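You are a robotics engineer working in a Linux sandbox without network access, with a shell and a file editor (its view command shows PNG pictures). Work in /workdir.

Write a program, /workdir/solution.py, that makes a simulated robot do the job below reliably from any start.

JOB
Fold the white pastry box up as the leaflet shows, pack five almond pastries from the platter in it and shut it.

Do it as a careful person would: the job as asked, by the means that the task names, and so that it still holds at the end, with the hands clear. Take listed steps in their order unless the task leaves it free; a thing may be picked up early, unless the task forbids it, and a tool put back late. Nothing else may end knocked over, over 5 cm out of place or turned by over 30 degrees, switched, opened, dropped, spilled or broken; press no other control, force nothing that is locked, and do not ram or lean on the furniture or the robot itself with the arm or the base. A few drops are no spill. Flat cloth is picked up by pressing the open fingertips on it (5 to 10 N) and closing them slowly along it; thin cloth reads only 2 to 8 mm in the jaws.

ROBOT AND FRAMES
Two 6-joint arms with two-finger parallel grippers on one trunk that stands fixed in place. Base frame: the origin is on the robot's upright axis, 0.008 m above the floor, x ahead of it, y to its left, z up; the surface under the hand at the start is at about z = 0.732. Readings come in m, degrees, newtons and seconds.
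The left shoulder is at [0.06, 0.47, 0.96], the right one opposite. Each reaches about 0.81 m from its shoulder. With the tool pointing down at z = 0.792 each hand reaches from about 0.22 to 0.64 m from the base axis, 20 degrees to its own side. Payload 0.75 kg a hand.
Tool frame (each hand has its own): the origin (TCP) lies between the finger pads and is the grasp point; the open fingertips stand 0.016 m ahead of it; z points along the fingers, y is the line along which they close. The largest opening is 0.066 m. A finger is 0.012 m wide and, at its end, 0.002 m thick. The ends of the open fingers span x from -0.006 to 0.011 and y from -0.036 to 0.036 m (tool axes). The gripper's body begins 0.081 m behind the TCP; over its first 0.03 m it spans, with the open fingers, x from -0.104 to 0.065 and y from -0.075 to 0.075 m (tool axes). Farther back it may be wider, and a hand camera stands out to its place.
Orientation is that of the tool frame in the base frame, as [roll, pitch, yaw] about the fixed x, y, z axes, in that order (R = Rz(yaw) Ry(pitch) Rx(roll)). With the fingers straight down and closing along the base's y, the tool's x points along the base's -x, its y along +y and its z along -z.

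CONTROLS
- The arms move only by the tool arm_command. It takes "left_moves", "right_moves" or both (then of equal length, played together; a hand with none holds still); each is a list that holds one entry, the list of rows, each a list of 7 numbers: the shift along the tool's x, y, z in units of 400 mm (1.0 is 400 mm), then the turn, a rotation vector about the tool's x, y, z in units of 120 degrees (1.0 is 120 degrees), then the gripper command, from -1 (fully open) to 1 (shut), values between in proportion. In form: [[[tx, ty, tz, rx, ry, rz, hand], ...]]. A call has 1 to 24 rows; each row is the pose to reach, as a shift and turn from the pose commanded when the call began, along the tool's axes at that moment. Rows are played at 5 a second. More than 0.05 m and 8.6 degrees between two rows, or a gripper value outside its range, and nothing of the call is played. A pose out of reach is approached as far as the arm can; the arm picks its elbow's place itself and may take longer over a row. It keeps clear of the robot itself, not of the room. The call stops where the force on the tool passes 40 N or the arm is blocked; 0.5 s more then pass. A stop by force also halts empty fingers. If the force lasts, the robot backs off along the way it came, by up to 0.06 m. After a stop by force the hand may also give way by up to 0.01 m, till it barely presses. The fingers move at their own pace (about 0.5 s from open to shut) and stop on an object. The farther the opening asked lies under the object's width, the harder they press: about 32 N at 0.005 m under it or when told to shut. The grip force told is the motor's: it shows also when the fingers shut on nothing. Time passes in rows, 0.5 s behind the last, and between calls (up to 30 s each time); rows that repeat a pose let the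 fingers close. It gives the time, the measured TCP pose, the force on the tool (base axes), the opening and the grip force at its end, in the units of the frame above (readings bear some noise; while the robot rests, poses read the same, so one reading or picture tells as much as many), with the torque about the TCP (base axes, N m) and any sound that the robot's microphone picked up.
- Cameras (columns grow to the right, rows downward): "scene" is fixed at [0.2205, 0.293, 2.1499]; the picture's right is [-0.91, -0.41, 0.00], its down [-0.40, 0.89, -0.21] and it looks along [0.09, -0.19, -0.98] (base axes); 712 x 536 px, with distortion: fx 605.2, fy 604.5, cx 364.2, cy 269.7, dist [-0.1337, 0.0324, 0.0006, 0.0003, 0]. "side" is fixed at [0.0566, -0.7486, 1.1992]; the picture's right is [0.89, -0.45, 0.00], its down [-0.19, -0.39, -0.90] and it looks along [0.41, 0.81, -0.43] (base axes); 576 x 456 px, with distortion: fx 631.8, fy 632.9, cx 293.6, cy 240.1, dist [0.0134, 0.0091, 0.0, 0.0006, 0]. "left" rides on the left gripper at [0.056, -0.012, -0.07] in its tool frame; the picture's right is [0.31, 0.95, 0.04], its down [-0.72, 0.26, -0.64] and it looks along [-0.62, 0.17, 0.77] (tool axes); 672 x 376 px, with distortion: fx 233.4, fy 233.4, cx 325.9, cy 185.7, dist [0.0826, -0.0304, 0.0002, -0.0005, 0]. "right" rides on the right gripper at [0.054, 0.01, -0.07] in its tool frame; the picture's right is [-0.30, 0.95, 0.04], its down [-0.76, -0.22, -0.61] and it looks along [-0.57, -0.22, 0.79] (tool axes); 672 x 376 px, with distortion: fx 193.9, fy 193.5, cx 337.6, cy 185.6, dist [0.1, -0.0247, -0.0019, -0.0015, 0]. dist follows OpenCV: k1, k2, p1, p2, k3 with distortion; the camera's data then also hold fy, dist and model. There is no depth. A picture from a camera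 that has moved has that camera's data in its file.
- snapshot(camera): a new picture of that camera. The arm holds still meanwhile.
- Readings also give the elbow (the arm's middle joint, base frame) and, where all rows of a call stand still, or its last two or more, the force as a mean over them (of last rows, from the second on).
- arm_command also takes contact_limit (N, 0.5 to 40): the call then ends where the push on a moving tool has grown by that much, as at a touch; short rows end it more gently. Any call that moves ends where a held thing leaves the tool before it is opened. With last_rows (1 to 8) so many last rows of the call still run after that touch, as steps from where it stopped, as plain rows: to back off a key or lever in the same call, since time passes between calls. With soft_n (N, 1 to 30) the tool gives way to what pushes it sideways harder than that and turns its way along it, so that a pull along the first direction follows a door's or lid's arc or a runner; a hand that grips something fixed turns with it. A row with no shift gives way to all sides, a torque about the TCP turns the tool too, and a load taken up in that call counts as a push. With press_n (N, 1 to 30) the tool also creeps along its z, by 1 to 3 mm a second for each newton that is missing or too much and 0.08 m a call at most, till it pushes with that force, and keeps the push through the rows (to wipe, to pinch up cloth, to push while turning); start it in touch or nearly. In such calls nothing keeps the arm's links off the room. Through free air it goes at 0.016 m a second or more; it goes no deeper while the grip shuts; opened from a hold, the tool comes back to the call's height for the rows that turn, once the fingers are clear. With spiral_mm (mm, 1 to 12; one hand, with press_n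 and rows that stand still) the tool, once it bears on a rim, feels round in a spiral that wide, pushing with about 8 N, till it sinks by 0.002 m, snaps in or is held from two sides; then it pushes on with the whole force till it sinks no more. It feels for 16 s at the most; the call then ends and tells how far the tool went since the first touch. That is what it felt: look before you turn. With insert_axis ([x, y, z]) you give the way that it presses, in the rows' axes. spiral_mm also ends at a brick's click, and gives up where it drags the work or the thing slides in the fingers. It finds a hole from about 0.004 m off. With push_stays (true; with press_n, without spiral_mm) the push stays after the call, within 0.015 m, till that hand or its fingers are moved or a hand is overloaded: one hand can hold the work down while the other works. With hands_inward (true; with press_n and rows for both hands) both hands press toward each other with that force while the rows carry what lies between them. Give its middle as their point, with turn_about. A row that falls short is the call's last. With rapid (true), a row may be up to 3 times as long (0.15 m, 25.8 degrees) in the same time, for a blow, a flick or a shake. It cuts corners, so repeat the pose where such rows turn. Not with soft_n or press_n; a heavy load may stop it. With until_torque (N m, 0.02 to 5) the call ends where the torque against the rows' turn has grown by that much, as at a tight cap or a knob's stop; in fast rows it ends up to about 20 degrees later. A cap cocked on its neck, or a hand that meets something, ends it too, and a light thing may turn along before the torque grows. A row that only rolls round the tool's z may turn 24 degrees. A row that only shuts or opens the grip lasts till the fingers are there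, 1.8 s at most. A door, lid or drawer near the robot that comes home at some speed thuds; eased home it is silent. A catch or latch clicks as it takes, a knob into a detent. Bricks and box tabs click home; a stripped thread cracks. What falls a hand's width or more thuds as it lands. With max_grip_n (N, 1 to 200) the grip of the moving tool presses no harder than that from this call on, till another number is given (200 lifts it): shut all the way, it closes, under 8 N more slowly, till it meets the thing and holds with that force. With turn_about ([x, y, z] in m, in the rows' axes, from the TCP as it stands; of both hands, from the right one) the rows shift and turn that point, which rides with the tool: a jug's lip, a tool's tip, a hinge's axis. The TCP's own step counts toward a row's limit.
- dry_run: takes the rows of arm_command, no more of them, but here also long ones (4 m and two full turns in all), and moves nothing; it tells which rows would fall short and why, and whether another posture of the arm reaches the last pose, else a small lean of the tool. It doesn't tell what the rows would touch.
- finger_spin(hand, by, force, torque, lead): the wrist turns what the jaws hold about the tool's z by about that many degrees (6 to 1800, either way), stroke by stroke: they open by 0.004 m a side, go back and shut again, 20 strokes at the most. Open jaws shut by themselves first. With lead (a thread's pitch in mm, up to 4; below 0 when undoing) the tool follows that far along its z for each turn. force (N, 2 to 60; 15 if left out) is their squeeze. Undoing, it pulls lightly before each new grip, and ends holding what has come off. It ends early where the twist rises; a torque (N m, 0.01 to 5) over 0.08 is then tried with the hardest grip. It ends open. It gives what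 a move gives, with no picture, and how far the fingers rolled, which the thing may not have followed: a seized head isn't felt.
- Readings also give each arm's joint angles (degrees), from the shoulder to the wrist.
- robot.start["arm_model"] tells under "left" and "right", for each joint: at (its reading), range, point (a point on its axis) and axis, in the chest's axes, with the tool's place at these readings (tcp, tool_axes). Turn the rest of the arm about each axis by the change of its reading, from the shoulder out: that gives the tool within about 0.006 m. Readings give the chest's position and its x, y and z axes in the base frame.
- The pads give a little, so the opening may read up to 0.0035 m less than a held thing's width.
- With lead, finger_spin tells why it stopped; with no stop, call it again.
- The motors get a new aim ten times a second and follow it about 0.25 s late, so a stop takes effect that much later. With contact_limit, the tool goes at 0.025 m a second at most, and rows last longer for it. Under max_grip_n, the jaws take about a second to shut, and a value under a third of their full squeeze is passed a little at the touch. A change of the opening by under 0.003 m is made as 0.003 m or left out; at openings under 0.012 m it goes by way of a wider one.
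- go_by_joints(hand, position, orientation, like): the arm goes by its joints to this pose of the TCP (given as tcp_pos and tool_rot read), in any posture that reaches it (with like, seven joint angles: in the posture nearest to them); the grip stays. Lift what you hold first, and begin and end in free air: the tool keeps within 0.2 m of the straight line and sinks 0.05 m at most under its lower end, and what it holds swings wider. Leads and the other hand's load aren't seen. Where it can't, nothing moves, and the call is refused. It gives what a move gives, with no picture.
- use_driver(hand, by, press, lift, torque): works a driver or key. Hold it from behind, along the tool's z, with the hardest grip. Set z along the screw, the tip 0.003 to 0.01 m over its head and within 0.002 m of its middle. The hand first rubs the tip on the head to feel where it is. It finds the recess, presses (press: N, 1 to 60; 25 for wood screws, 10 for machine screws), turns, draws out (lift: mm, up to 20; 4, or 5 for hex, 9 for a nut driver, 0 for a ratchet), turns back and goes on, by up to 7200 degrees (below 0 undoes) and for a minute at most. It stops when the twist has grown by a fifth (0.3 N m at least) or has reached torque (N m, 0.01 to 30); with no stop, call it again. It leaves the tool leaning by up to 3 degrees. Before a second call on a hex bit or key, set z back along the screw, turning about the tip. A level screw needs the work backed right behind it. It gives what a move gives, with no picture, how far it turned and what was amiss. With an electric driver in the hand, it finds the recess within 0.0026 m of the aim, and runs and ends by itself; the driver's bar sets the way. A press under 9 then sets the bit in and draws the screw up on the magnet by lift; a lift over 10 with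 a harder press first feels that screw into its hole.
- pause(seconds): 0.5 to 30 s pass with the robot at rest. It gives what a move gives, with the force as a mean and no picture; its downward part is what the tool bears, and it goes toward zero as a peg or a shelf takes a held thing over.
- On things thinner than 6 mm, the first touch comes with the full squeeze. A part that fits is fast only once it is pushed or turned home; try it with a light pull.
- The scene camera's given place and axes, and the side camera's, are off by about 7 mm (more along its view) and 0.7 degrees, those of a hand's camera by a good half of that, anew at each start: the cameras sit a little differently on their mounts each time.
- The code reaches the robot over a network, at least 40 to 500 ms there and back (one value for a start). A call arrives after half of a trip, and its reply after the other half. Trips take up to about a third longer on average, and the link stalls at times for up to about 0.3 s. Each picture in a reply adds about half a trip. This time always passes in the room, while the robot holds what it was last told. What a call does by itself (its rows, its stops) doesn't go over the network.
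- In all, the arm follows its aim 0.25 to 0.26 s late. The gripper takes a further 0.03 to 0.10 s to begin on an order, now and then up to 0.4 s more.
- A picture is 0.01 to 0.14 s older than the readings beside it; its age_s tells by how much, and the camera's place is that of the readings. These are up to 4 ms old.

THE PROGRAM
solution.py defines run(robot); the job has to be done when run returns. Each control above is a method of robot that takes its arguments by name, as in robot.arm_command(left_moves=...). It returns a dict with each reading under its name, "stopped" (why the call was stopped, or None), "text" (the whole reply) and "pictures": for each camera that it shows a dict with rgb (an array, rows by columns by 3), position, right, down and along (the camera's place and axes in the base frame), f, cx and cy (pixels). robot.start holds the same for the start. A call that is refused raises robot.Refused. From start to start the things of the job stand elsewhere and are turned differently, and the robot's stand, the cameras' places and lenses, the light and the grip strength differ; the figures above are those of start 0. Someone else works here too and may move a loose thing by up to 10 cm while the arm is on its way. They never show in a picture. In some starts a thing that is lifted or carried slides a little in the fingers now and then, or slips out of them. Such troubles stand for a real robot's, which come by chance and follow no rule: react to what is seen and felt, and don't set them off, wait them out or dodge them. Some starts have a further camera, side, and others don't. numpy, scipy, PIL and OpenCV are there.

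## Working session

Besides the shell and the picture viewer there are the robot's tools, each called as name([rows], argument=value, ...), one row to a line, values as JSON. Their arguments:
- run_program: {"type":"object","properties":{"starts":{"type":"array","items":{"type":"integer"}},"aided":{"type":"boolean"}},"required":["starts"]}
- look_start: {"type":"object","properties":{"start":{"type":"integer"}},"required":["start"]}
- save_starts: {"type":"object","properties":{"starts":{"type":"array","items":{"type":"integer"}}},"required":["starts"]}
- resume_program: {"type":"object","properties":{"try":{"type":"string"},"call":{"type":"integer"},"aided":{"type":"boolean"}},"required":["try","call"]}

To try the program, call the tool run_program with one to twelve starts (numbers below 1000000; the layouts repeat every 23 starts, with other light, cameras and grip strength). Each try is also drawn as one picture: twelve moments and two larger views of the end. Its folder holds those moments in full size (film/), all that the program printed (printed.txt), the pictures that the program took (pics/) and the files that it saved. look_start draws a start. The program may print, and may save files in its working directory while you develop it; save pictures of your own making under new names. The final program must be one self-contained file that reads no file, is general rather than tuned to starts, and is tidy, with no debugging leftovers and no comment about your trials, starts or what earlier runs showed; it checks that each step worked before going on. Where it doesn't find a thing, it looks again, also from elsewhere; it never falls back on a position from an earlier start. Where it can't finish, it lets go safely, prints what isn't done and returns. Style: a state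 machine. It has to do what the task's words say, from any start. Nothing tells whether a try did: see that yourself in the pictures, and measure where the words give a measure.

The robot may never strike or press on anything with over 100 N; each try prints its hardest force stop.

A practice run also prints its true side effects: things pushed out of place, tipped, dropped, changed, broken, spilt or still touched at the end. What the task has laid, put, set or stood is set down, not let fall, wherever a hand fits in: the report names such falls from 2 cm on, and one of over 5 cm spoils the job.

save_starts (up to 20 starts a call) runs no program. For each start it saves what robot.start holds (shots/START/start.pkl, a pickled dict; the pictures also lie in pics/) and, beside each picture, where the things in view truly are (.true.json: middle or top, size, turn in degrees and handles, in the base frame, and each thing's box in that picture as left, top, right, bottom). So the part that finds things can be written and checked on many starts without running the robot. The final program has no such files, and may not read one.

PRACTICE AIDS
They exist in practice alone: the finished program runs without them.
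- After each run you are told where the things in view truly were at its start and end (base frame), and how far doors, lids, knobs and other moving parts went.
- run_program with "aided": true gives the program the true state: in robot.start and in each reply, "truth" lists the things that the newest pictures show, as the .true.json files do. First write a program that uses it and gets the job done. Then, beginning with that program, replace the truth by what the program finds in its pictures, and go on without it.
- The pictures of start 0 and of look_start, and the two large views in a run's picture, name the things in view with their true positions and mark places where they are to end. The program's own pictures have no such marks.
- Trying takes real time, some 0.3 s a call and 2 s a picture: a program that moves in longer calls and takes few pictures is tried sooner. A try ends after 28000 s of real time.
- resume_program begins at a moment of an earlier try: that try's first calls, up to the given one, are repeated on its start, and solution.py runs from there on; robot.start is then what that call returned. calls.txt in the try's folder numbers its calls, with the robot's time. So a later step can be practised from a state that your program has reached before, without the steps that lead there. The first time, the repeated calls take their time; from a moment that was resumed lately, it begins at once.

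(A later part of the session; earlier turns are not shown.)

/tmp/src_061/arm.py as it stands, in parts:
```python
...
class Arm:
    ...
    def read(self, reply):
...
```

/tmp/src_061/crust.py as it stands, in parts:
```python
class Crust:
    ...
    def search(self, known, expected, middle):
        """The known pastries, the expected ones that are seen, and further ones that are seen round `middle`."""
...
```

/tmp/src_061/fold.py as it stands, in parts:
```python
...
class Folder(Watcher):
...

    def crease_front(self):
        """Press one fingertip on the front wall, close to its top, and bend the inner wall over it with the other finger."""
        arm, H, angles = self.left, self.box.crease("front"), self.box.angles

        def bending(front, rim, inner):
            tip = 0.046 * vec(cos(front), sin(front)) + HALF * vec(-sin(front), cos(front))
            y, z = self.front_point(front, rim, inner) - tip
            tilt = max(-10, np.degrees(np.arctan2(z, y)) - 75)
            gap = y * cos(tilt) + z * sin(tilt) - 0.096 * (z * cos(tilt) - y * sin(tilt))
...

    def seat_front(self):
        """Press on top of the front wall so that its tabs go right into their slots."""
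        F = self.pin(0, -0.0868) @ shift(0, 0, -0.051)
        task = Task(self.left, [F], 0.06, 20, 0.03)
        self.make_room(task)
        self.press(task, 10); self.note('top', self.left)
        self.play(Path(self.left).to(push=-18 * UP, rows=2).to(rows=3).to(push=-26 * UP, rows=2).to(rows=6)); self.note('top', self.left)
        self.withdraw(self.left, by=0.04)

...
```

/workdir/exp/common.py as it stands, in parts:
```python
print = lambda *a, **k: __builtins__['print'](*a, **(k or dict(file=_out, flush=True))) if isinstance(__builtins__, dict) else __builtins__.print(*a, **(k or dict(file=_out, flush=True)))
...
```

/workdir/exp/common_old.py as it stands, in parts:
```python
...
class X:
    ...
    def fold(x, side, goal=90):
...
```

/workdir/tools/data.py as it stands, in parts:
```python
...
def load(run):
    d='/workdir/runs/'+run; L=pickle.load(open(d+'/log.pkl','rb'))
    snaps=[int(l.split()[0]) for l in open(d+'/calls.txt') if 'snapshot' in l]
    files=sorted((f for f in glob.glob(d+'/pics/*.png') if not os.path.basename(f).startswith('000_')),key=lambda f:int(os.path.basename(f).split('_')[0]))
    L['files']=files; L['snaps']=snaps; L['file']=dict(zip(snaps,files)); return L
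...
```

```bash
cd /workdir && cat src/watch.py; cat exp/common.py exp/all.py src/dev.py; cat tools/brief.sh tools/ed.py tools/mx.sh
```

```text
class Watcher(Mover):
    """Finds the things, calibrates the arms and the cameras on the flat blank, and keeps track of the box."""

    ARM_SPREAD = vec(1.5, 0.6, 0.6, 3, 3, 3, 0.4, 0.4, 0.4, 4, 4, 8)

    def __init__(self, robot):
        super().__init__(robot)
        self.scene_mount, self.palettes, self.platter, self.leaflet = np.eye(4), {}, None, []
        self.origin, self.windows, self.seen = None, {}, None
        self.lenses = {camera: View(robot.start["pictures"][camera]) for camera in ("scene", *HANDS)}

    def look(self, camera):
        view = View(self.robot.snapshot(camera=camera)["pictures"][camera])
        if camera in HANDS:
            arm = self.arms[HANDS.index(camera)]
            view.posture = arm.chain.inverse(view.pose @ inv(arm.told_mount), arm.q)
            view.pose = arm.chain.forward(view.posture + arm.offset) @ arm.mount
        else:
            view.pose = view.pose @ self.scene_mount
        view.palette, view.backdrop = self.palettes.get(camera), self.backdrop
        if view.palette is None:
            chart = around(view, self.box, 0.08, 0.005) if self.box else Map(
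                view, shift(0, 0, self.table), (0.25, -0.35), (0.62, 0.55), 0.005)
            view.palette = Palette(chart.rgb)
        return view

    def sighting(self, arm, target, heading, slope, distance, roll, lift=0.3):
        """Joint angles that show the target in the part of the hand's picture that the fingers leave free."""
        sight = tool_axes(arm.mount[:3, 2] - lift * arm.mount[:3, 1], vec(0, 1, 0))
        R = turn(UP, heading) @ turn((0, 1, 0), slope - 90) @ DOWN @ turn(UP, roll)
        return arm.angles(frame(R, target - distance * R[:, 2]) @ inv(frame(sight, arm.mount[:3, 3])))

    def find_blank(self):
        """Look over the table for the flat blank and what stands round it; gives the view."""
        self.park(*self.arms)
        view = self.look("scene")
        rough = search_box(view, Box(shift(0.42, 0.15, self.table)), 0.25, range(-48, 49, 4))
        x, _, fitting, plain = align(lambda x: Box(rough.pose @ motion([0, 0, *x])), [view], vec(3, 10, 10, 10), (6, 3, 2))
        if fitting < max(150, 0.7 * plain):
            raise Trouble("the flat box is not to be seen")
        self.box, self.palettes["scene"] = Box(rough.pose @ motion([0, 0, *x])), view.palette
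        self.survey(view)
        return view

    def survey(self, view):
        self.origin, self.table = self.box.pose, self.box.pose[2, 3] - HALF
        self.leaflet = find_leaflet(view, self.box)
        self.locate_platter(view)
        self.backdrop = Backdrop(view, self.box, self.things)

    def locate_platter(self, view):
        platter = find_platter(view, self.table)
        if platter is None:
            raise Trouble("the platter is not to be seen")
        self.platter = pose, half = platter
        self.things[:] = self.leaflet + [block(pose, (*-half, -0.006), (*half, 0.024))]

    def sight_blank(self, view, box, radii):
        """The blank's pose in the camera's frame and the weights of that measurement, or None."""
        guess = inv(view.pose) @ box.pose
        x, information, fitting, plain = align(lambda x: Box(view.pose @ motion(x) @ guess), [view],
                                               vec(4, 4, 4, 20, 20, 20), radii)
        if fitting < max(50, 0.75 * plain):
            return None
        covariance = np.linalg.inv(information + 1e-4 * np.eye(6)) + np.diag(vec(0.05, 0.05, 0.05, 0.3, 0.3, 0.3) ** 2)
        return motion(x) @ guess, np.linalg.cholesky(np.linalg.inv(covariance)).T

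    def survey_postures(self, arm, count):
        """Postures, as unlike each other as can be, from which the hand's camera sees the blank."""
        random, options = np.random.default_rng(0), []
        for _ in range(3000):
            target = apply(self.box.pose, random.uniform((-0.08, -0.14, 0), (0.08, 0.12, 0)))
            q = self.sighting(arm, target, *random.uniform((-180, 40, 0.22, -50), (180, 80, 0.36, 50)))
            if arm.margin(q) > 12 and len(options) < 120:
                T, balls = arm.chain.forward(q), arm.balls(q, OPEN)
                if T[2, 2] < -0.6 and T[2, 3] > self.table + 0.09 and clearance(balls, self.BODY + self.things) > 0.045:
                    options.append((T[2, 3], q))
        if len(options) < count:
            raise Trouble(f"the {arm.name} hand can't get a view of the box")
        postures, scale = np.array([q for _, q in sorted(options, key=lambda option: -option[0])]), vec(2, 2, 1.5, 1.5, 1.5, 0.6)
        chosen = [postures[0]]
        while len(chosen) < count:
            chosen.append(postures[np.linalg.norm((postures[:, None] - chosen) * scale, axis=2).min(1).argmax()])
        for k in range(1, count):
            chosen[k:] = sorted(chosen[k:], key=lambda q: np.abs(q - chosen[k - 1]).max())
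        return chosen

    def adjust(self, sights, x):
        """Fit the joints' offsets, the cameras' mounts and the blank's pose to all sights; gives the misfit of each."""
        def misfit(x):
            blank, parts = self.origin @ motion([0, 0, *x[24:]]), dict(zip(self.arms, x[:24].reshape(2, 2, 6)))
            out = []
            for arm, view, seen, weights in sights:
                camera = arm.chain.forward(view.posture + parts[arm][0]) @ arm.told_mount @ motion(parts[arm][1])
                out.append(weights @ amounts(inv(camera) @ blank @ inv(seen)))
            return np.concatenate(out)

        for _ in range(2):
            x[:] = refit(misfit, x, np.r_[self.ARM_SPREAD, self.ARM_SPREAD, 2, 25, 25, 25], 30, 2)[0]
        for arm, (offset, mount) in zip(self.arms, x[:24].reshape(2, 2, 6)):
            arm.offset, arm.mount = offset, arm.told_mount @ motion(mount)
        self.box = Box(self.origin @ motion([0, 0, *x[24:]]))
        return np.abs(misfit(x)).reshape(-1, 6).max(1)

    def calibrate(self):
        """Look at the blank from many postures, to learn where the fingers and the cameras truly are."""
        scene, sights = self.find_blank(), []
        before, x = self.box, np.zeros(28)
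        for arm in self.arms:
            for q in self.survey_postures(arm, 12):
                self.travel(arm, q)
                self.take(self.robot.pause(seconds=0.5))
                view = self.look(arm.name)
                rough = sum(sight[0] is arm for sight in sights) < 4
                seen = None if rough else self.sight_blank(view, self.box, (8, 5, 3, 2))
                seen = seen or self.sight_blank(view, search_box(view, self.box, 0.07, range(-9, 10, 3)), (20, 12, 8, 5, 3, 2))
                if seen:
                    sights.append((arm, view, *seen))
                    misfits = self.adjust(sights, x)
                self.note('sight %s' % (seen and misfits.round(1)[-3:]))
            self.park(arm)
        for arm in self.arms:
            good = [sight[1] for k, sight in enumerate(sights) if sight[0] is arm and misfits[k] < 5]
            if len(good) < 7:
                raise Trouble(f"the {arm.name} hand's views of the box don't agree")
            self.palettes[arm.name] = Palette(np.vstack([around(view, self.box, 0.08, 0.01).rgb for view in good]))
            lit = self.palettes[arm.name].bright(np.max([view.rgb for view in good], 0)) > 0.5
            self.windows[arm.name] = cv2.blur(np.pad(lit[3:-3, 3:-3], 3).astype(np.float32), (15, 15))
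        self.scene_mount = self.scene_mount @ self.scene_error(scene, before)
        calibrated = self.box.pose
        view = self.find_blank()
        if np.abs(amounts(inv(calibrated) @ self.box.pose)[2:5]).max() > 1.5:
            raise Trouble("the box was moved while it was being looked at")
        self.box, self.seen = Box(calibrated), Box(calibrated)
        self.survey(view)

    def scene_error(self, view, box):
        """The least change of the scene camera's pose that puts the blank, seen as `box`, where the arms found it."""
        seen = self.sight_blank(view, box, (3, 2, 2))
        if seen is None:
            raise Trouble("the flat box is not to be seen")

        def misfit(x):
            error = amounts(inv(view.pose @ motion(x)) @ self.box.pose @ inv(seen[0]))
            return np.r_[5 * seen[1] @ error, x / (0.7, 0.7, 0.7, 7, 7, 14)]

        return motion(optimize.least_squares(misfit, np.zeros(6)).x)

    def lookout(self, arm):
        """Bring the hand to where its camera sees the box from the side and leaves the scene camera's view free."""
        points, lens, eye = self.box.rim()[::5], self.lenses[arm.name], self.lenses["scene"].pose[:3, 3]
        middle, beside = points.mean(0), self.aside(arm)
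        facing = yaw_of(self.box.pose) + (-15 if arm is self.left else 75)

        def worth(q):
            if arm.margin(q) < 10:
                return -9.0
            lens.pose, balls = arm.chain.forward(q + arm.offset) @ arm.mount, arm.balls(q, arm.gap)
            shown = sample(self.windows[arm.name], lens.pixels(points)) * ~hidden(points, lens.pose[:3, 3], beside)
            best = middle - 0.3 * vec(cos(45) * cos(facing), cos(45) * sin(facing), -sin(45))
            return (1.5 * shown.mean() - hidden(points, eye, balls + (0, 0, 0, 0.01)).mean()
                    - 1.5 * np.linalg.norm(lens.pose[:3, 3] - best) - np.abs(q - arm.q).max() / 3000)

        options = [self.sighting(arm, middle, facing + swing, *rest, 0.45) for swing, *rest in itertools.product(
            range(-45, 46, 15), (38, 48, 58), (0.3, 0.37), (-160, -50, -20, 0, 20, 50, 160))]
        for q in sorted(options, key=worth, reverse=True):
            if self.ease(arm, [q], arm.gap, self.box.blocks(), True, beside) == 1:
                if worth(q) > worth(arm.q) + 0.08:
                    self.travel(arm, q)
                return

    def see(self, *arms):
        """Look at the box from above and with these hands, and bring its model up to date."""
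        for arm in arms:
            self.lookout(arm)
        self.play(*(Path(arm).to(arm.tips, OPEN, rows=2).to(rows=2) for arm in arms), max_grip_n=200)
        self.track([self.look(camera) for camera in ["scene"] + [arm.name for arm in arms]])

    def watch(self):
        self.see(*self.arms)
        return True

    def search(self):
        """Look for the box farther afield, at first with the arms out of the way."""
        self.let_go(*self.arms)
        self.park(*self.arms)
        self.box = search_box(self.look("scene"), self.resting(), 0.3, range(-60, 61, 4))
        return self.watch()

    def resting(self):
        """The box set down on the table."""
        pose = frame(tool_axes(UP, self.box.pose[:3, 1]), (*self.box.pose[:2, 3], self.table + HALF))
        return Box(pose, self.box.angles)

    def track(self, views):
        """Fit the box to the views: as it is expected, as it was last seen, or with its front sprung open."""
        held = self.box.tipped and self.right.gap < 0.015
        boxes = [self.box if held else self.resting()]
        for angles in [self.seen.angles] + ([SPRUNG, LOCKED] if self.seen.angles["rim"] > 20 else []):
            if all(max(abs(box.angles[name] - angles[name]) for name in angles) > 20 for box in boxes):
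                boxes.append(boxes[0].bent(angles))
        if not held:
            boxes = [search_box(views[0], box, 0.14, range(-30, 31, 3)) for box in boxes]
        evidence = [Evidence(view, boxes) for view in views]
        box = Tracker(evidence, boxes[0]).solve(boxes)
        self.misfit = evidence[0].misfit(box)
        if evidence[0].misfit(box) > 0.08:
            raise Trouble("the box doesn't look as it should")
        self.box, self.seen = box, box.bent({})

    def approach(self, task, alone=True):
        """Bring the hand to its task, and make sure that the box has stayed where it was."""
        path = super().approach(task, alone)
        if not (task.partner or self.engaged(self.other(task.arm))):
            self.confirm()
        return path

    def confirm(self):
        view = self.look("scene")
        found = search_box(view, self.box, 0.12, range(-18, 19, 3))
        evidence = Evidence(view, [self.box, found])
        if evidence.score(found.frames()) > evidence.score(self.box.frames()) + 1200:
            raise Trouble("the box has been moved")

print = lambda *a, **k: __builtins__['print'](*a, **(k or dict(file=_out, flush=True))) if isinstance(__builtins__, dict) else __builtins__.print(*a, **(k or dict(file=_out, flush=True)))
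def logged(f):
    def g(x, *a, **k):
        P(f'{x.s.n:3d} t{x.s.o.get("time_s",0):.0f} >>', f.__name__, *[v if isinstance(v, str) else f'{I(v[:2,3]*1000)}/{rotvec(v[:3,:3])[2]:.0f}' for v in (a[:1] if f.__name__ != 'drag' else [a[2], 'tow' * a[1]]) if isinstance(v, (str, np.ndarray))]); x.last = f.__name__ + ' ' + (a[0] if a and isinstance(a[0], str) else '')
        return f(x, *a, **k)
    return g
class X(Job):
    def __init__(x, robot):
        x.s = Spy(robot); x.log = []; x.last = ''; x.views = []; x.bias = np.eye(4); x.misfit = 0; x.mock = 'Mock' in str(robot)
        if 'arm_model' not in robot.start or not all(c in robot.start.get('pictures', {}) for c in ('scene', *HANDS)):
            x.s.start = dict(robot.start); x.s.start['arm_model'] = MODEL
            x.s.start['pictures'] = {h: x.s.snapshot(camera=h)['pictures'][h] for h in ('scene', *HANDS)}
        if x.mock: Crust.__init__ = lambda *a: None; Crust.refit = lambda s, ps: (ps, [True] * 5)
        super().__init__(x.s); x.L = x.left; x.R = x.right
    def look(x, camera):
        if x.mock and x.things: return None
        v = super().look(camera); v.camera = camera; v.call = x.s.n; v.truth = x.s.all; x.views = (x.views + [v])[-4:]; return v
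    def calibrate(x):
        if x.mock:
            x.park(*x.arms); x.find_blank(); x.J = about(x.box.pose[:3, 3], UP, x.s.r.J[2]) @ shift(*x.s.r.J[:2], 0); D = x.J @ true_box(x.s).pose @ inv(x.box.pose); x.box = Box(x.J @ true_box(x.s).pose); x.origin = x.box.pose; x.table = x.origin[2, 3] - HALF; x.things = [(u @ inv(D), a, b) for u, a, b in x.things]; x.leaflet = x.things[:-1]; x.platter = (D @ x.platter[0], x.platter[1]); x.backdrop.bears = lambda p, f=x.backdrop.bears: f(apply(inv(D), np.c_[p, [x.table] * len(p)])[:, :2])
            w = np.zeros((376, 672), np.float32); w[5:150, 5:-5] = 1; w[150:-5, 300:400] = 1; x.windows = dict(left=w, right=w); return
        super().calibrate()
        if AIDED: x.bias = true_box(x.s).pose @ inv(x.box.pose); P('calib error', amounts(inv(true_box(x.s).pose) @ x.box.pose).round(1)[2:])
        x.views = []; x.dump('calib', x.box)
    def dump(x, kind, guess, **more):
        x.log.append(dict(call=x.s.n, state=x.state.name, last=x.last, kind=kind, guess=(guess.pose, dict(guess.angles)), fit=(x.box.pose, dict(x.box.angles)), heard=x.heard, presses=x.presses, gap=x.R.gap, platter=x.platter,
                          pastries=[p.pose for p in x.pastries], views=[(v.camera, v.call, v.pose, v.truth) for v in x.views], tips=[a.tips for a in x.arms], **more)); x.views = []
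        pickle.dump(dict(log=x.log, origin=x.origin, table=x.table, things=x.things, leaflet=x.leaflet, platter=x.platter, scene_mount=x.scene_mount, bias=x.bias, windows={k: (w[::8, ::8] > .5) for k, w in x.windows.items()},
                         palettes={k: (p.wood, p.card) for k, p in x.palettes.items()}, arms=[(a.offset, a.mount, a.told_mount) for a in x.arms]), open('log.pkl', 'wb'))
    def track(x, views):
        if x.mock: return
        guess, seen, now, more = x.box.bent({}), dict(x.seen.angles), {}, {}
        try: super().track(views)
        finally:
            S = lambda n: ''.join(w[0] for w in n.split()) if ' ' in n else n
            if AIDED:
                for v in views: x.s.upd(dict(truth=v.truth)); now.update(x.s.now)
                x.s.upd(dict(truth=list(now.values()))); box = true_box(x.s, (x.bias @ x.origin)[2, 3]); fresh = [NAMES[k] for k in now if k in NAMES]
                fresh += [n.split()[0] + ' side' for n in fresh if n.endswith('ear') and box.angles[n.split()[0] + ' side'] > 7]
                more = dict(box=(inv(x.bias) @ box.pose, {n: (box if n in fresh else x.box).angles[n] for n in PANELS}), fresh=fresh)
                x.note(f'see m{x.misfit:.3f} d{I(amounts(inv(box.pose) @ x.bias @ x.box.pose)[2:5])}' + ''.join(f' {S(n)}{x.box.angles[n] - box.angles[n]:+.0f}' for n in set(fresh) if abs(x.box.angles[n] - box.angles[n]) > 4.5))
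            else: P(f'{x.s.n:3d} see m{x.misfit:.3f} B{I(x.box.pose[:2, 3] * 1000)} {rotvec(x.box.pose[:3, :3])[2]:.0f}', *[f'{S(n)}={a:.0f}' for n, a in x.box.angles.items() if abs(a - seen[n]) > 3])
            x.views = views; x.dump('track', guess, seen=seen, misfit=x.misfit, **more)
    def confirm(x):
        if x.mock: return
        x.views = []
        try: super().confirm()
        finally: x.dump('confirm', x.box)
    def compare(x, kind):
        T = [t for v in x.views for t in v.truth if t['name'] == 'almond pastry']; out = []
        for p in x.pastries:
            t = min(T, key=lambda t: np.linalg.norm(t['centre'] - p.pose[:3, 3]), default=None); D = t and inv(frame(turn(UP, t['yaw']), t['centre'])) @ x.bias @ p.pose
            out.append(I(mm(apply(inv(x.box.pose), p.pose[:3, 3]))[:2]) + (f"({I(mm(D[:2, 3]))}/{(rotvec(D[:3, :3])[2] + 90) % 180 - 90:.0f}{'T%d' % t['tilt'] * (t['tilt'] > 4)})" if t and np.abs(D[:2, 3]).max() < .025 else ''))
        P(f'{x.s.n:3d} {kind}', len(x.views), *out); x.dump(kind, x.box)
    def find_pastries(x):
        if x.mock: x.park(*x.arms); x.pastries = x.pastries or [Pastry(x.J @ frame(turn(UP, t['yaw']), t['centre'])) for t in x.s.r.pastries]; return
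        super().find_pastries(); x.compare('pastries')
    def move_pastry(x, task):
        x.mock or x.compare('hover'); super().move_pastry(task)
    def note(x, tag, *arms):
        if tag == 'carried' and not x.mock: x.views = []; x.look(arms[0].name); x.dump('carried', x.box)
        if (not x.mock or 'slot' in tag) and not tag.startswith('sight ['): x.s.say(tag, x.box.pose, *arms)
    def play(x, *paths, **k):
        try: super().play(*paths, **k)
        except Trouble as t:
            if 'a pose is out' in str(t):
                for p in paths:
                    qs = [p.arm.angles(s[0] @ p.arm.grasp) for s in p.steps]; P('   reach', [f'{f.name}:{f.lineno}' for f in traceback.extract_stack()[-3:-1]], I(p.arm.q), [q is not None and I(q) for q in qs[::4]][-4:])
            raise
    def go(x, tag, *paths, **k): x.play(*paths, **k); x.note(tag, *[p.arm for p in paths])
for _n in 'lift_ear raise_by_ear turn_up twist_ear drag raise_front crease_front lock_front seat_front take_front fold_aloft press_over lift_lid stand_lid move_pastry shut_lid'.split(): setattr(X, _n, logged(getattr(X, _n)))

def run(robot):
    global AIDED; AIDED = 'truth' in robot.start
    try: x = X(robot); x.mock and setattr(robot, "x", x); main(x)
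    except Exception: P(traceback.format_exc()[-900:])
def main(x): x.run()


import pickle, json, time, traceback
np.set_printoptions(precision=4, suppress=True, linewidth=160)
_out = open('out.txt', 'w')
def P(*a): print(*a, file=_out, flush=True)
def I(x): return ','.join(str(int(round(v))) for v in x)
def mm(x): return (np.asarray(x) * 1000).round(1)

class Spy:
    def __init__(s, robot):
        s.r = robot; s.start = robot.start; s.Refused = robot.Refused; s.n = 0; s.T = {}; s.all = []; s.upd(robot.start)
    def upd(s, o):
        s.o = {**s.__dict__.get("o", {}), **o}; s.now = {}; s.all = o.get('truth') or []
        for t in s.all:
            if 'box' in t['name']: s.T[t['name'][17:]] = t; s.now[t['name'][17:]] = t
        for k, t in list(s.now.items()):
            side = k.split(' ')[0] + ' side'
            if k.endswith('ear') and side not in s.now and '' in s.T:
                a = np.array(t['axis']); a = a * np.sign(a[2] + 1e-9); y = s.T['']['yaw']
                if a[2] > .1: s.T[side] = dict(now=float(np.degrees(np.arctan2(a[2], (a[0] * cos(y) + a[1] * sin(y)) * (1 if 'right' in k else -1)))))
    def __getattr__(s, name):
        def f(**kw):
            s.n += 1; o = getattr(s.r, name)(**kw); s.upd(o)
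            extra = [l for l in o['text'].split('\n') if l and not l.startswith(('stops so', 'time_s', 'left_', 'right_', 'chest', 'left joints', 'right joints'))]
            if extra and name != 'snapshot': P('   !', s.n, *extra)
            return o
        return f
    def box(s):
        t = s.T['']; yaw = t['yaw']
        if 'left side' in s.now and 'right side' in s.now:
            d = np.array(s.now['right side']['pivot']) - s.now['left side']['pivot']; yaw = np.degrees(np.arctan2(d[1], d[0]))
        return frame(turn(UP, yaw), t['centre'])
    def angles(s):
        last = s.__dict__.setdefault('last', {}); new = {k: t['now'] for k, t in sorted(s.T.items()) if abs(t.get('now', 0) - last.get(k, 0)) > 1.4}; last.update(new)
        return ' '.join(f"{''.join(w[0] for w in k.split())}={a:.0f}" for k, a in new.items())
    def say(s, tag, B, *arms):
        b = s.T.get(''); bs = f"B{I(s.box()[:3,3]*1000)} {b['yaw']:.0f}/{b['tilt']}" if b else ''
        P(f'{s.n:3d} {tag}', *[f"{a.name[0]}{I((inv(B)@a.tips)[:3,3]*1000)} e{I(B[:3,:3].T@(a.tips[:3,3]-a.aim[:3,3])*1000)} F{I(a.force)} g{a.gap*1000:.0f}/{a.grip:.0f}" for a in arms],
          bs * (bs != s.__dict__.get('bs')), s.angles()); s.bs = bs

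def D6(x): return frame(Rotation.from_rotvec(x[:3], degrees=True).as_matrix(), np.array(x[3:]) / 1000)

NAMES = {'front wall': 'front', 'wall top': 'rim', 'inner wall': 'inner', 'back wall': 'back', 'lid': 'lid', 'lid flap': 'flap'}
for _a, _b in (('left', 'near'), ('right', 'far')):
    for _c, _d in (('side', 'side'), ('front ear', 'front ear'), ('back ear', 'back ear'), ('lid wing', 'wing')): NAMES[f'{_a} {_c}'] = f'{_b} {_d}'
def true_box(s, z=None):
    box = Box(s.box(), {NAMES[k]: t['now'] for k, t in s.T.items() if k in NAMES})
    A = [(apply(inv(box.pose), box.crease(NAMES[k])[:3, 3]), t['pivot']) for k, t in s.now.items() if k in NAMES] + [(np.zeros(3), s.T['']['centre'])]
    if len(A) > 3:
        a, b = (np.array([complex(*x[i][:2]) for x in A]) for i in (0, 1))
        r = ((b - b.mean()) * (a - a.mean()).conj()).sum(); r /= abs(r); c = b.mean() - r * a.mean()
        box.pose = frame(turn(UP, np.degrees(np.angle(r))), (c.real, c.imag, box.pose[2, 3]))
    if z and s.T['']['centre'][2] > z + .006:
        a, b = (np.array([x[i] for x in A]) for i in (0, 1)); R = Rotation.align_vectors(b - b.mean(0), a - a.mean(0))[0].as_matrix()
        box.pose = frame(R, b.mean(0) - R @ a.mean(0))
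    elif z: box.pose[2, 3] = z
    return box
#!/bin/bash
# one line per start: the steps and troubles of a run
cd /workdir; n=${1:-$(ls runs | tail -1 | cut -d_ -f1)}
for d in $(ls -v -d runs/${n}_*); do echo -n "${d##*start}: "; grep -E '>>|^While|^Not|Error|calib' $d/out.txt | sed -E 's/^ *[0-9]+ t[0-9]+ >> //; s/While [a-z ]*: /!/; s/Not done.*/END/; s/ [0-9-]+,[0-9-]+\/.*//; s/(n|f)e?ar (b|f)[a-z]* ear/\1\2/; s/ (n|f)e?ar( side)?/ \1/; s/lift_ear /L/; s/raise_by_ear /R/; s/turn_up /U/; s/twist_ear /T/; s/the //g; s/calib error//; s/  +/ /g; s/ is not between fingers/ miss/' | cut -c1-44 | python3 -c "
import sys,re
s=';'.join(l.strip() for l in sys.stdin)+';'
print(re.sub(r'((?:[^;]+;){1,4}?)\1+',lambda m:f'{len(m.group(0))//len(m.group(1))}x({m.group(1)[:-1]});',s))"; done
def sub(f,a,b,n=1):
    f='/workdir/'+f; s=open(f).read(); assert a in s,(f,a); open(f,'w').write(s.replace(a,b,n))
def cut(f,a,b,new):
    f='/workdir/'+f; s=open(f).read(); i=s.index(a); j=s.index(b,i) if b else len(s); open(f,'w').write(s[:i]+new+s[j:])
def add(f,new): open('/workdir/'+f,'a').write(new)
#!/bin/bash
/workdir/tools/mk.sh src/base.py src/kin.py src/view.py src/arm.py src/box.py src/room.py src/see.py src/track.py src/crust.py src/watch.py src/fold.py src/pack.py src/job.py src/dev.py exp/model.py exp/common.py "$@"
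```

```bash
cd /workdir && ls /tmp/src_060 && python3 - <<'E'
s=open('/tmp/src_060/fold.py').read()
i=s.index('    def crease_front'); j=s.index('    def seat_front')
print(s[i:j])
E
```

```text
arm.py
base.py
box.py
dev.py
fold.py
job.py
kin.py
pack.py
room.py
see.py
view.py
watch.py
    def crease_front(self):
        """Pinch the inner wall and lean it over, so that both creases at the front wall's top keep a bend."""
        arm, H, angles = self.left, self.box.crease("front"), self.box.angles

        def holding(bend, depth, thick=0.0):
            tilt = max(-10, sum(bend) - 79)
            gap = opening(min(90, sum(bend) - tilt), depth) + thick
            return straddle(H, self.front_point(*bend) + depth * vec(sin(tilt), -cos(tilt)), tilt, -gap, 0.025), gap

        rest, half, full, end = [angles[name] for name in ("front", "rim", "inner")], (28, 10, 45), (14, 78, 45), (32, 48, 27)
        start, gap = holding(rest, 0.036)
        frames = [start, holding(half, 0.036)[0], *(holding(bend, 0.052)[0] for bend in np.linspace(half, full, 5))]
        path = self.approach(Task(arm, frames, min(OPEN, gap + 0.024), 20)).to(start, step=0.015).to(gap=gap, rows=3)
        for k, bend in enumerate(np.linspace(rest, half, 14)):
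            F, gap = holding(bend, 0.036)
            path.to(F, max(0, gap - 0.010), push=-k * UP)
        self.play(path.to(rows=5)); self.note('half', arm)
        path = Path(arm).to(push=0, rows=2).to(holding(half, 0.036, 0.004)[0], 0.016, rows=2)
        self.play(path.to(holding(half, 0.058, 0.004)[0], rows=4).to(push=-8 * UP, rows=2).to(holding(half, 0.058)[0], 0, rows=3).to().to()); self.note('deep', arm)
        path = Path(arm)
        for bend in np.linspace(half, full, 16):
            path.to(holding(bend, 0.056)[0], push=-13 * UP)
        self.play(path); self.note('creased', arm)
        self.take(self.robot.pause(seconds=10))
        path = Path(arm)
        for k, bend in enumerate(np.linspace(full, end, 10)):
            path.to(holding(bend, 0.052)[0], push=(k - 9) * UP)
        self.play(path)
        self.withdraw(arm, 0.028, by=0.065)
        self.box.angles.update(front=36, rim=48, inner=27)

    def lock_front(self):
        """The left hand pins the box; the right stands the front up, rolls the inner wall over and squeezes it home."""
        arm, H, angles = self.right, self.box.crease("front"), self.box.angles

        def rolling(front, total):
            rim = np.interp(total - front, (0, 100, 180), (0, 58, 88))
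            tip = self.front_point(front, rim, total - front - rim, 0.010)
            across = 0.048 * vec(cos(front), sin(front)) + (HALF, 0) - tip
            tilt = np.clip(np.degrees(np.arctan2(across[1], across[0])), -40, np.interp(total, (230, 270), (0, 4)))
            gap = across[0] / cos(tilt) if total > 150 else 0.044
            return straddle(H, tip, tilt, gap), gap

        def reached(front):
            tip = apply(inv(H) @ arm.tips, (0, -arm.gap / 2, 0))[1:] - 0.052 * vec(cos(front + 6), sin(front + 6))
            return np.degrees(np.arctan2(tip[1], tip[0])) % 360 + 2

        rest = vec(angles["front"], angles["front"] + angles["rim"] + angles["inner"])
        stages = [rest, vec(60, 150), vec(83, 150), vec(83, 165)]
        frames = [rolling(*stage)[0] for stage in stages + [(83, 195), (90, 230), (90, 273)]]
        before = shift(0.018 * H[:3, 1]) @ frames[0]
        pinning = Task(self.left, [self.pin(0, 0.045)], 0.04, (-35,), 0.06)
        task = Task(arm, [before, *frames], 0.044, 30, 0.03, partner=pinning)
        self.make_room(pinning, task)
        self.press(pinning, 18)
        path = self.approach(task, alone=False).to(before, step=0.012).to(frames[0], step=0.008)
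        for a, b in zip(stages, stages[1:]):
            for t in span(0, 1, 4 / np.abs(b - a).max()):
                path.to(*rolling(*(a + t * (b - a))))
        self.play(path); self.note('stood', arm)
        total, force = 165, 12
        for _ in range(22):
            front = np.interp(total, (195, 220), (83, 90))
            F, gap = rolling(front, min(273, total + 7))
            squeeze = force * max(0, sin(total - 180)) / 1500
            self.play(Path(arm).to(F, max(0, gap - squeeze), -force * max(0.3, cos(total - 180)) * UP, rows=3).to())
            now = reached(front); self.note(f'{force} N {now:.0f}', arm)
            force = min(24, force + 3) if now < total + 4 else max(10, force - 7)
            total = max(now, 165)
            if total > 234:
                break
        else:
            raise Trouble("the inner wall doesn't roll over")
        self.play(Path(arm).to(self.on_front(0, 0.008, 0.034), 0.034, push=-8 * UP, rows=4).to(rows=3)); self.note('low', arm)
        self.play(Path(arm).to(self.on_front(-4, 0.009), 0, rows=6).to(rows=5)); self.note('squeezed', arm)
        path = Path(arm).to(self.on_front(2), rows=4).to(rows=3).to(self.on_front(8), rows=4).to(rows=3)
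        self.play(path.to(push=-20 * UP, rows=3).to(rows=4)); self.note('home', arm)
        latched = arm.gap < 0.012
        self.play(Path(arm).to(push=-3 * UP, rows=3).to(straddle(H, (-0.0033, 0.008), 0, 0), 0.03, rows=4).to())
        self.withdraw(arm, by=0.07)
        self.withdraw(self.left, by=0.08)
        self.box.angles.update(dict(front=90, rim=78, inner=102) if latched else dict(front=55, rim=53, inner=55))

    def on_front(self, tilt, height=0.007, gap=0.0097):
        """Fingers astride the double front wall, the outer one on its outside."""
        return straddle(self.box.crease("front"), (HALF, height), tilt, -gap)
```

```bash
cd /workdir && for k in 2 3 8; do echo "== $k"; awk '/>> raise_front/{f=1} f' runs/061_start$k/out.txt | cut -c1-150 | head -48; done
```

```text
== 2
250 t569 >> raise_front
250 t569 >> drag 404,257/-2 tow
255 towed l-74,46,32 e-2,1,0 F1,-1,5 g2/23 B403,258,742 -2/0 ls=83
261 see m0.012 d1,0,0 B403,258,741 -2/0 
261 t591 >> raise_front
266 under l-115,4,44 e-2,1,-2 F5,-6,-7 g2/23 r-71,-189,2 e-1,-2,-2 F-6,-10,4 g0/17 B400,258,765 -2/5 ls=81 rs=73
267 down l-113,3,15 e0,3,0 F-3,6,8 g2/23 r-68,-177,5 e2,-4,-5 F-8,-15,4 g0/17 B403,260,742 -1/0 fw=15 iw=8 ls=84 rs=76 wt=9
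268 up l-114,3,14 e-1,3,-1 F-3,6,7 g2/23 r-66,-94,57 e4,-4,-4 F-11,-22,3 g0/16 B403,261,741 -1/0 fw=91 iw=3 lfe=92 rfe=91 wt=4
278 see m0.016 d0,0,1 nfe-5  fw=52 rfe=88 wt=1
278 t641 >> crease_front
282 taut l-30,-141,7 e-5,7,-10 F-7,9,4 g25/0 B404,297,741 -1/0 fw=3 iw=-2 wt=-2
283 creased l-34,-130,5 e-9,8,-15 F1,-2,4 g4/0 B403,310,741 -2/0 fw=0 iw=0
292 see m0.017 d1,-1,-2 nbe-5 front-6 nfe+5 inner+13 B403,311,741 -2/0 fw=12 wt=-0
292 t689 >> crease_front
296 taut l-32,-142,5 e-7,4,-13 F8,-11,-1 g28/7 B401,339,741 -3/0 fw=0 iw=12 wt=10
297 creased l-23,-134,27 e2,3,7 F-4,8,30 g21/22 B403,331,741 -1/0 iw=82 wt=0
   ! 299 stopped in row 10 (left hand): the held thing left the tool; the commanded pose is now the measured one
306 see m0.012 d0,-1,1 rim+41 inner-48  fw=12 iw=48
306 t737 >> lock_front
306 t737 >> drag 359,98/-10 tow
311 towed l-148,-171,35 e-1,0,3 F-4,5,12 g2/23 B359,99,741 -10/0 
318 see m0.014 d0,1,2 nbe+6 rim+38 inner-48 ffe-5 B359,98,741 -10/0 
318 t771 >> lock_front
324 stood r2,-69,59 e2,4,14 F-12,-16,18 g61/11  fw=97 lfe=125 ls=75 rfe=119 rs=73 wt=-3
325 10 N 155 r2,-71,54 e2,2,16 F-11,-19,26 g61/21  fw=93 iw=62 lfe=100 rfe=98
326 14 N 155 r2,-71,54 e2,1,15 F-9,-18,29 g60/20  iw=66 lfe=94 rfe=95 wt=-6
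327 18 N 167 r2,-75,43 e2,-3,5 F-4,-13,27 g60/19  fw=82 iw=82 lfe=92 rfe=90 wt=2
328 22 N 171 r2,-76,41 e2,-4,3 F-7,-13,27 g59/17  fw=80 iw=86 rfe=89 rs=75 wt=3
329 17 N 209 r-4,-83,18 e-4,-12,-17 F-6,-12,12 g61/0  fw=51 iw=49 lfe=90 rfe=87 wt=1
330 12 N 232 r-5,-82,6 e-5,-9,-14 F-8,-13,5 g35/0  fw=62 iw=55
331 8 N 250 r-4,-86,3 e-4,-7,-12 F-9,-17,2 g23/13  fw=75 wt=-1
332 8 N 256 r-4,-88,5 e-4,-4,-7 F-11,-19,6 g19/22  fw=83 iw=47
333 8 N 258 r-4,-89,6 e-4,-3,-6 F-11,-20,6 g18/19  fw=85 rfe=88
334 12 N 258 r-4,-91,6 e-4,-3,-6 F-10,-18,8 g18/18 B360,98,741 -10/0 
335 16 N 258 r-4,-91,6 e-4,-3,-6 F-8,-17,14 g18/19  
336 squeezed r-4,-93,6 e-4,-5,-7 F5,8,5 g17/18  fw=67
337 home r-4,-91,7 e-4,-3,-2 F-11,-17,23 g15/23  fw=90 iw=43
338 squeezed r-4,-93,9 e-4,-4,-4 F5,7,7 g15/23  fw=69
339 home r-4,-91,9 e-4,-3,0 F-8,-13,24 g12/21  fw=91 iw=37 lfe=93 rfe=93
340 low r-2,-83,2 e-2,-5,-4 F0,0,6 g29/0  fw=84 iw=52 rfe=88 wt=2
341 squeezed r-2,-93,2 e-2,-4,-5 F6,8,6 g21/20  fw=63 iw=56
342 home r-2,-94,4 e-2,-5,0 F-13,-24,26 g19/20  fw=85 iw=52
343 squeezed r-2,-93,5 e-2,-4,-2 F5,6,6 g19/19  fw=66 iw=50 wt=0
344 home r-2,-91,4 e-2,-3,1 F-10,-18,24 g19/19  fw=88
345 released r0,-82,33 e0,-11,-21 F5,2,-7 g55/7  fw=66 iw=48
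   ! 346 stopped in row 8 (right hand): the held thing left the tool; the commanded pose is now the measured one
353 see m0.011 d0,1,-2 rim+20 nfe-6 inner-24 B359,102,741 -10/0 fw=51 iw=41 lfe=92
353 t858 >> lock_front
== 3
290 t700 >> raise_front
290 t700 >> drag 448,198/3 tow
294 towed l201,1,29 e0,1,-2 F3,0,4 g2/28 B449,199,737 2/0 rs=80
301 see m0.010 d0,0,0  
301 t727 >> raise_front
306 under l-119,5,43 e-1,3,-2 F5,-8,-8 g3/5 r-69,-192,0 e1,-5,-4 F-9,-14,4 g0/20 B453,205,748 2/2 ls=64 rs=78
307 down l-117,4,16 e1,4,2 F-2,9,14 g4/8 r-63,-183,3 e7,-11,-7 F-9,-20,3 g0/20 B454,214,737 4/0 fw=8 iw=4 ls=58 rs=80 wt=5
308 up l-117,5,15 e1,5,1 F-3,9,13 g4/8 r-66,-94,57 e4,-4,-4 F-15,-25,2 g0/20 B452,219,737 5/0 fw=71 wt=28
318 see m0.013 d0,0,0 rim-17 front+9  fw=40 iw=1 ls=59 wt=20
318 t776 >> crease_front
322 taut l-29,-140,4 e-4,8,-13 F-15,19,6 g24/0 B450,258,737 4/0 fw=0 iw=-5 wt=4
323 creased l-33,-131,5 e-8,6,-15 F2,-4,8 g4/0 B447,272,737 3/0 
332 see m0.011 d0,-1,0 rim-11 front+5 B447,275,737 3/0 fw=10 iw=-2 wt=11
332 t825 >> crease_front
336 taut l-30,-146,5 e-5,1,-12 F15,-17,1 g26/4 B446,292,737 1/0 fw=0 iw=9 wt=30
   ! 337 stopped in row 10 (left hand): the held thing left the tool; the commanded pose is now the measured one
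   ! 338 stopped in row 12 (left hand): the held thing left the tool; the commanded pose is now the measured one
338 creased l-30,-134,16 e-5,3,-4 F-4,2,1 g4/19 B449,280,737 1/0 fw=14 iw=28 wt=89
While bending the inner wall: it found no way there; nothing moved
While bending the inner wall: it found no way there; nothing moved
While bending the inner wall: it found no way there; nothing moved
Not done: bending the inner wall, locking the inner wall, folding the wings and the flap, raising the lid, packing the pastries, shutting the box
== 8
302 t680 >> raise_front
302 t680 >> drag 415,254/-6 tow
306 towed l163,47,29 e-3,1,-3 F-12,4,7 g2/28 B414,257,749 -7/0 
312 see m0.010 d0,0,0 B415,256,749 -7/0 
312 t702 >> raise_front
317 under l-119,7,42 e-3,4,-3 F7,-4,-5 g2/28 r-69,-189,2 e1,-1,-2 F-6,-13,4 g0/21 B411,261,771 -7/5 ls=73 rs=73
318 down l-117,6,14 e-2,6,0 F-1,8,8 g2/28 r-65,-177,7 e5,-4,-4 F-6,-18,4 g0/21 B413,264,749 -6/0 fw=15 iw=9 ls=76 rs=76 wt=10
319 up l-117,6,14 e-2,6,0 F-2,9,9 g2/28 r-67,-92,58 e3,-2,-3 F-11,-25,3 g0/21  fw=88 iw=3 rfe=89 wt=4
329 see m0.013 d0,0,-1  fw=50 iw=1 lfe=89 wt=1
329 t748 >> crease_front
333 taut l-27,-144,12 e-2,3,-5 F-5,6,8 g25/4 B414,277,749 -6/0 fw=13 iw=18 wt=14
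   ! 334 stopped in row 10 (left hand): the held thing left the tool; the commanded pose is now the measured one
335 creased l-30,-136,16 e-5,2,-4 F1,0,7 g4/2 B410,273,749 -6/0 iw=100 wt=12
344 see m0.015 d0,1,0 inner-51 rim+50 B413,273,749 -5/0 fw=24 iw=59 wt=1
344 t796 >> lock_front
344 t796 >> drag 349,155/25 tow
348 towed l30,-23,29 e-1,1,-2 F-3,1,3 g2/28 B352,156,749 24/0 
356 see m0.017 d0,2,0 inner-42 rim+42  
356 t839 >> lock_front
364 stood r6,-80,45 e6,-7,0 F-5,-14,6 g58/2  fw=72 iw=57 wt=-1
365 10 N 199 r-8,-76,21 e-8,-4,-18 F-7,-10,5 g61/1  fw=44
366 8 N 222 r-6,-78,14 e-6,-6,-9 F-11,-23,11 g46/13 B353,156,749 25/0 fw=56
367 8 N 217 r-5,-80,10 e-5,-4,-7 F-11,-22,9 g44/28 B354,157,749 25/0 fw=65 wt=1
368 12 N 218 r-5,-82,9 e-5,-7,-9 F6,5,12 g43/28  fw=61 iw=58
369 16 N 218 r-5,-87,5 e-5,-12,-12 F-6,-22,18 g43/29  fw=56 iw=64
370 20 N 218 r-5,-89,4 e-5,-14,-13 F-4,-17,24 g43/27  fw=54 iw=67
371 24 N 218 r-4,-89,4 e-4,-14,-13 F2,-8,27 g43/28  
372 24 N 218 r-4,-89,4 e-4,-14,-13 F2,-8,28 g43/28  
373 24 N 218 r-4,-89,4 e-4,-14,-13 F2,-9,27 g43/28  
374 24 N 218 r-4,-89,4 e-4,-14,-13 F2,-9,28 g43/28  
375 24 N 219 r-4,-89,4 e-4,-14,-13 F1,-8,29 g42/28  
376 24 N 219 r-4,-89,4 e-4,-14,-13 F-1,-13,28 g42/28  
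377 24 N 219 r-4,-89,4 e-4,-14,-13 F0,-14,27 g42/28  
378 24 N 219 r-4,-89,4 e-4,-14,-13 F-1,-14,27 g42/28  
379 24 N 220 r-4,-89,4 e-4,-14,-13 F-1,-14,26 g42/28  
380 24 N 220 r-5,-90,4 e-5,-14,-13 F-4,-19,23 g42/28  
381 24 N 220 r-5,-90,3 e-5,-14,-13 F-4,-19,24 g42/28  
382 24 N 220 r-5,-90,3 e-5,-14,-13 F-5,-18,23 g42/28  
383 24 N 221 r-5,-90,3 e-5,-14,-13 F-4,-18,23 g42/28  
384 24 N 221 r-5,-90,3 e-5,-14,-13 F-6,-22,24 g42/28  
385 released r-2,-84,31 e-2,-13,-23 F10,7,-14 g56/7 B354,157,750 25/1 fw=43 iw=60 wt=-1
   ! 386 stopped in row 8 (right hand): the force on the tool passed its limit at 40 N (the readings are from after the stop); the commanded pose is n
While locking the inner wall: stopped in row 8 (right hand): the force on the tool passed its limit at 40 N (the readings are from after the stop); th
398 see m0.014 d0,1,-1 inner-39 rim+41 front-5 B352,158,749 24/0 fw=32 iw=58
398 t935 >> lock_front
405 stood r6,-78,50 e6,-5,6 F-7,-15,11 g58/4  fw=78 iw=76 wt=2
406 10 N 198 r-8,-75,22 e-8,-3,-17 F-2,-7,4 g61/1  fw=45 iw=59
407 8 N 221 r-5,-78,15 e-5,-6,-8 F-12,-25,13 g46/11 B353,159,749 25/0 fw=56 wt=-1
```

```bash
cd /workdir && cat > tools/fri.py <<'E'
import sys,re,glob
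# front/rim/inner + gap sequence of crease and lock steps
for pat in sys.argv[1:]:
  for f in sorted(glob.glob(f'/workdir/runs/{pat}/out.txt')):
    A=dict(fw=0,wt=0,iw=0); on='>>' not in open(f).read(); out=[]; last=None
    for l in open(f):
        for k,v in re.findall(r'\b(fw|wt|iw)=(-?\d+)',l): A[k]=int(v)
        if '>>' in l:
            on=bool(re.search('crease_front|lock_front|seat_front',l))
            if on: out.append('|'+l.split('>>')[1].split('_')[0].strip()[0].upper())
            continue
        if not on: continue
        if 'click' in l: out.append('CLICK')
        if l.startswith('While'): out.append('!')
        g=re.findall(r' g(\d+)/',l); cur=(A['fw'],A['wt'],A['iw'])
        if (g or ' see ' in l) and (last is None or max(abs(a-b) for a,b in zip(cur,last))>4):
            t=l.split()[1]; out.append(f"{t[:3]+':' if not t.isdigit() else ''}{cur[0]},{cur[1]},{cur[2]}"+(f"g{g[-1]}" if g else '')); last=cur
    if out: print(f.split('/')[-2],' '.join(out)[:int(__import__('os').environ.get('W',520))])
E
python3 tools/fri.py '044*' '045*' '049*' '060*' '061_start6'; python3 -c "
import json
for t in json.load(open('/workdir/shots/2/pics/000_scene.true.json' )) :
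    if 'inner' in t['name'] or 'top' in t['name']: print(t)" 2>&1 | cut -c1-400
```

```text
044_start2 see:48,0,0 hal:33,19,34g6 dee:17,26,45g7 cre:10,92,45g3 see:26,52,24 sto:82,50,26g44 82,50,33g46 80,52,38g47 72,70,47g46 76,51,73g41 83,61,71g38 86,77,64g35 90,87,64g25 90,91,69g19 ope:88,86,62g40
045_start2 see:87,80,58 pos:87,86,67g28 sq:89,82,84g17 lif:89,72,100g13 sea:90,70,110g9
049_start2 see:87,62,85 low:87,68,85g33 sq:90,71,109g8 til:90,77,104g9
060_start0 ! ! ! !
060_start2 |C hal:27,31,29g3 dee:15,44,31g5 cre:15,109,20g3 see:26,62,14 |L |L |L sto:79,66,14g45 76,72,17g45 73,78,17g45 63,88,17g45 70,91,17g45 ! see:35,62,14 |L sto:83,62,16g44 77,71,20g44 74,79,20g44 76,84,20g44 ! see:40,62,14 |L sto:83,60,16g44 78,70,21g45 73,83,30g45 79,80,35g43 82,72,47g42 82,68,54g41 87,48,84g35 88,83,77g31 low:88,83,70g33 squ:90,70,108g11 see:52,55,57 |L sto:79,47,53g45 78,47,59g45 83,47,59g45 81,55,68g42 83,43,82g39 87,61,84g33 87,73,88g22 low:87,73,77g32 squ:90,71,109g9 CLICK hom:90,80,101g10 |S to
060_start3 |C hal:23,13,53g2 dee:11,17,64g3 cre:14,22,108g2 see:26,10,64 |L |L |L |L |L |L |L |L |L |L |L |L
060_start9 |C hal:18,13,61g2 dee:10,10,63g7 cre:13,28,103g2 see:27,12,60 |L |L sto:87,12,63g44 87,12,68g46 87,12,74g46 84,12,79g46 87,14,84g46 89,20,101g42 91,18,109g33 91,18,114g29 ! see:52,12,69 |L sto:83,12,75g45 83,12,85g46 86,12,92g46 86,16,103g43 88,21,114g40 90,23,123g30 low:89,20,118g34 squ:89,15,125g33 ! see:52,12,75 |L sto:82,12,77g44 82,12,86g44 85,16,104g44 90,21,121g39 squ:90,14,126g33 ! see:52,12,75 |L sto:82,12,78g44 82,12,88g45 85,16,102g45 89,19,117g39 90,22,125g30 squ:90,15,128g31 ! see:52,12,77 |L |L sto:81
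061_start6 |C |C tau:2,-2,-2g25 cre:14,0,0g4 |C tau:0,13,15g27 cre:8,6,110g4 see:23,2,62 |L |L sto:65,2,62g58 47,2,72g60 58,2,75g42 69,2,79g34 rel:59,2,62g55 see:31,2,62 |L sto:72,2,62g58 50,2,68g62 58,2,74g45 69,0,78g34 rel:58,0,63g55 see:32,0,53 |L |L sto:69,0,63g58 50,2,69g62 60,2,73g43 70,0,79g34 rel:58,1,63g55 see:34,-1,50 |L |L sto:76,-1,54g58 ! see:37,0,58 |L sto:61,0,63g60 40,0,63g60 48,0,63g45 64,0,58g27 76,0,43g14 squ:72,-5,20g2 hom:92,-5,20g2 squ:74,-5,16g2 hom:93,-5,18g2 low:74,1,45g32 squ:71,-8,23g2 hom:92,-6,22g
Traceback (most recent call last):
  File "<string>", line 4, in <module>
    if 'inner' in t['name'] or 'top' in t['name']: print(t)
                  ~^^^^^^^^
TypeError: string indices must be integers, not 'str'
```

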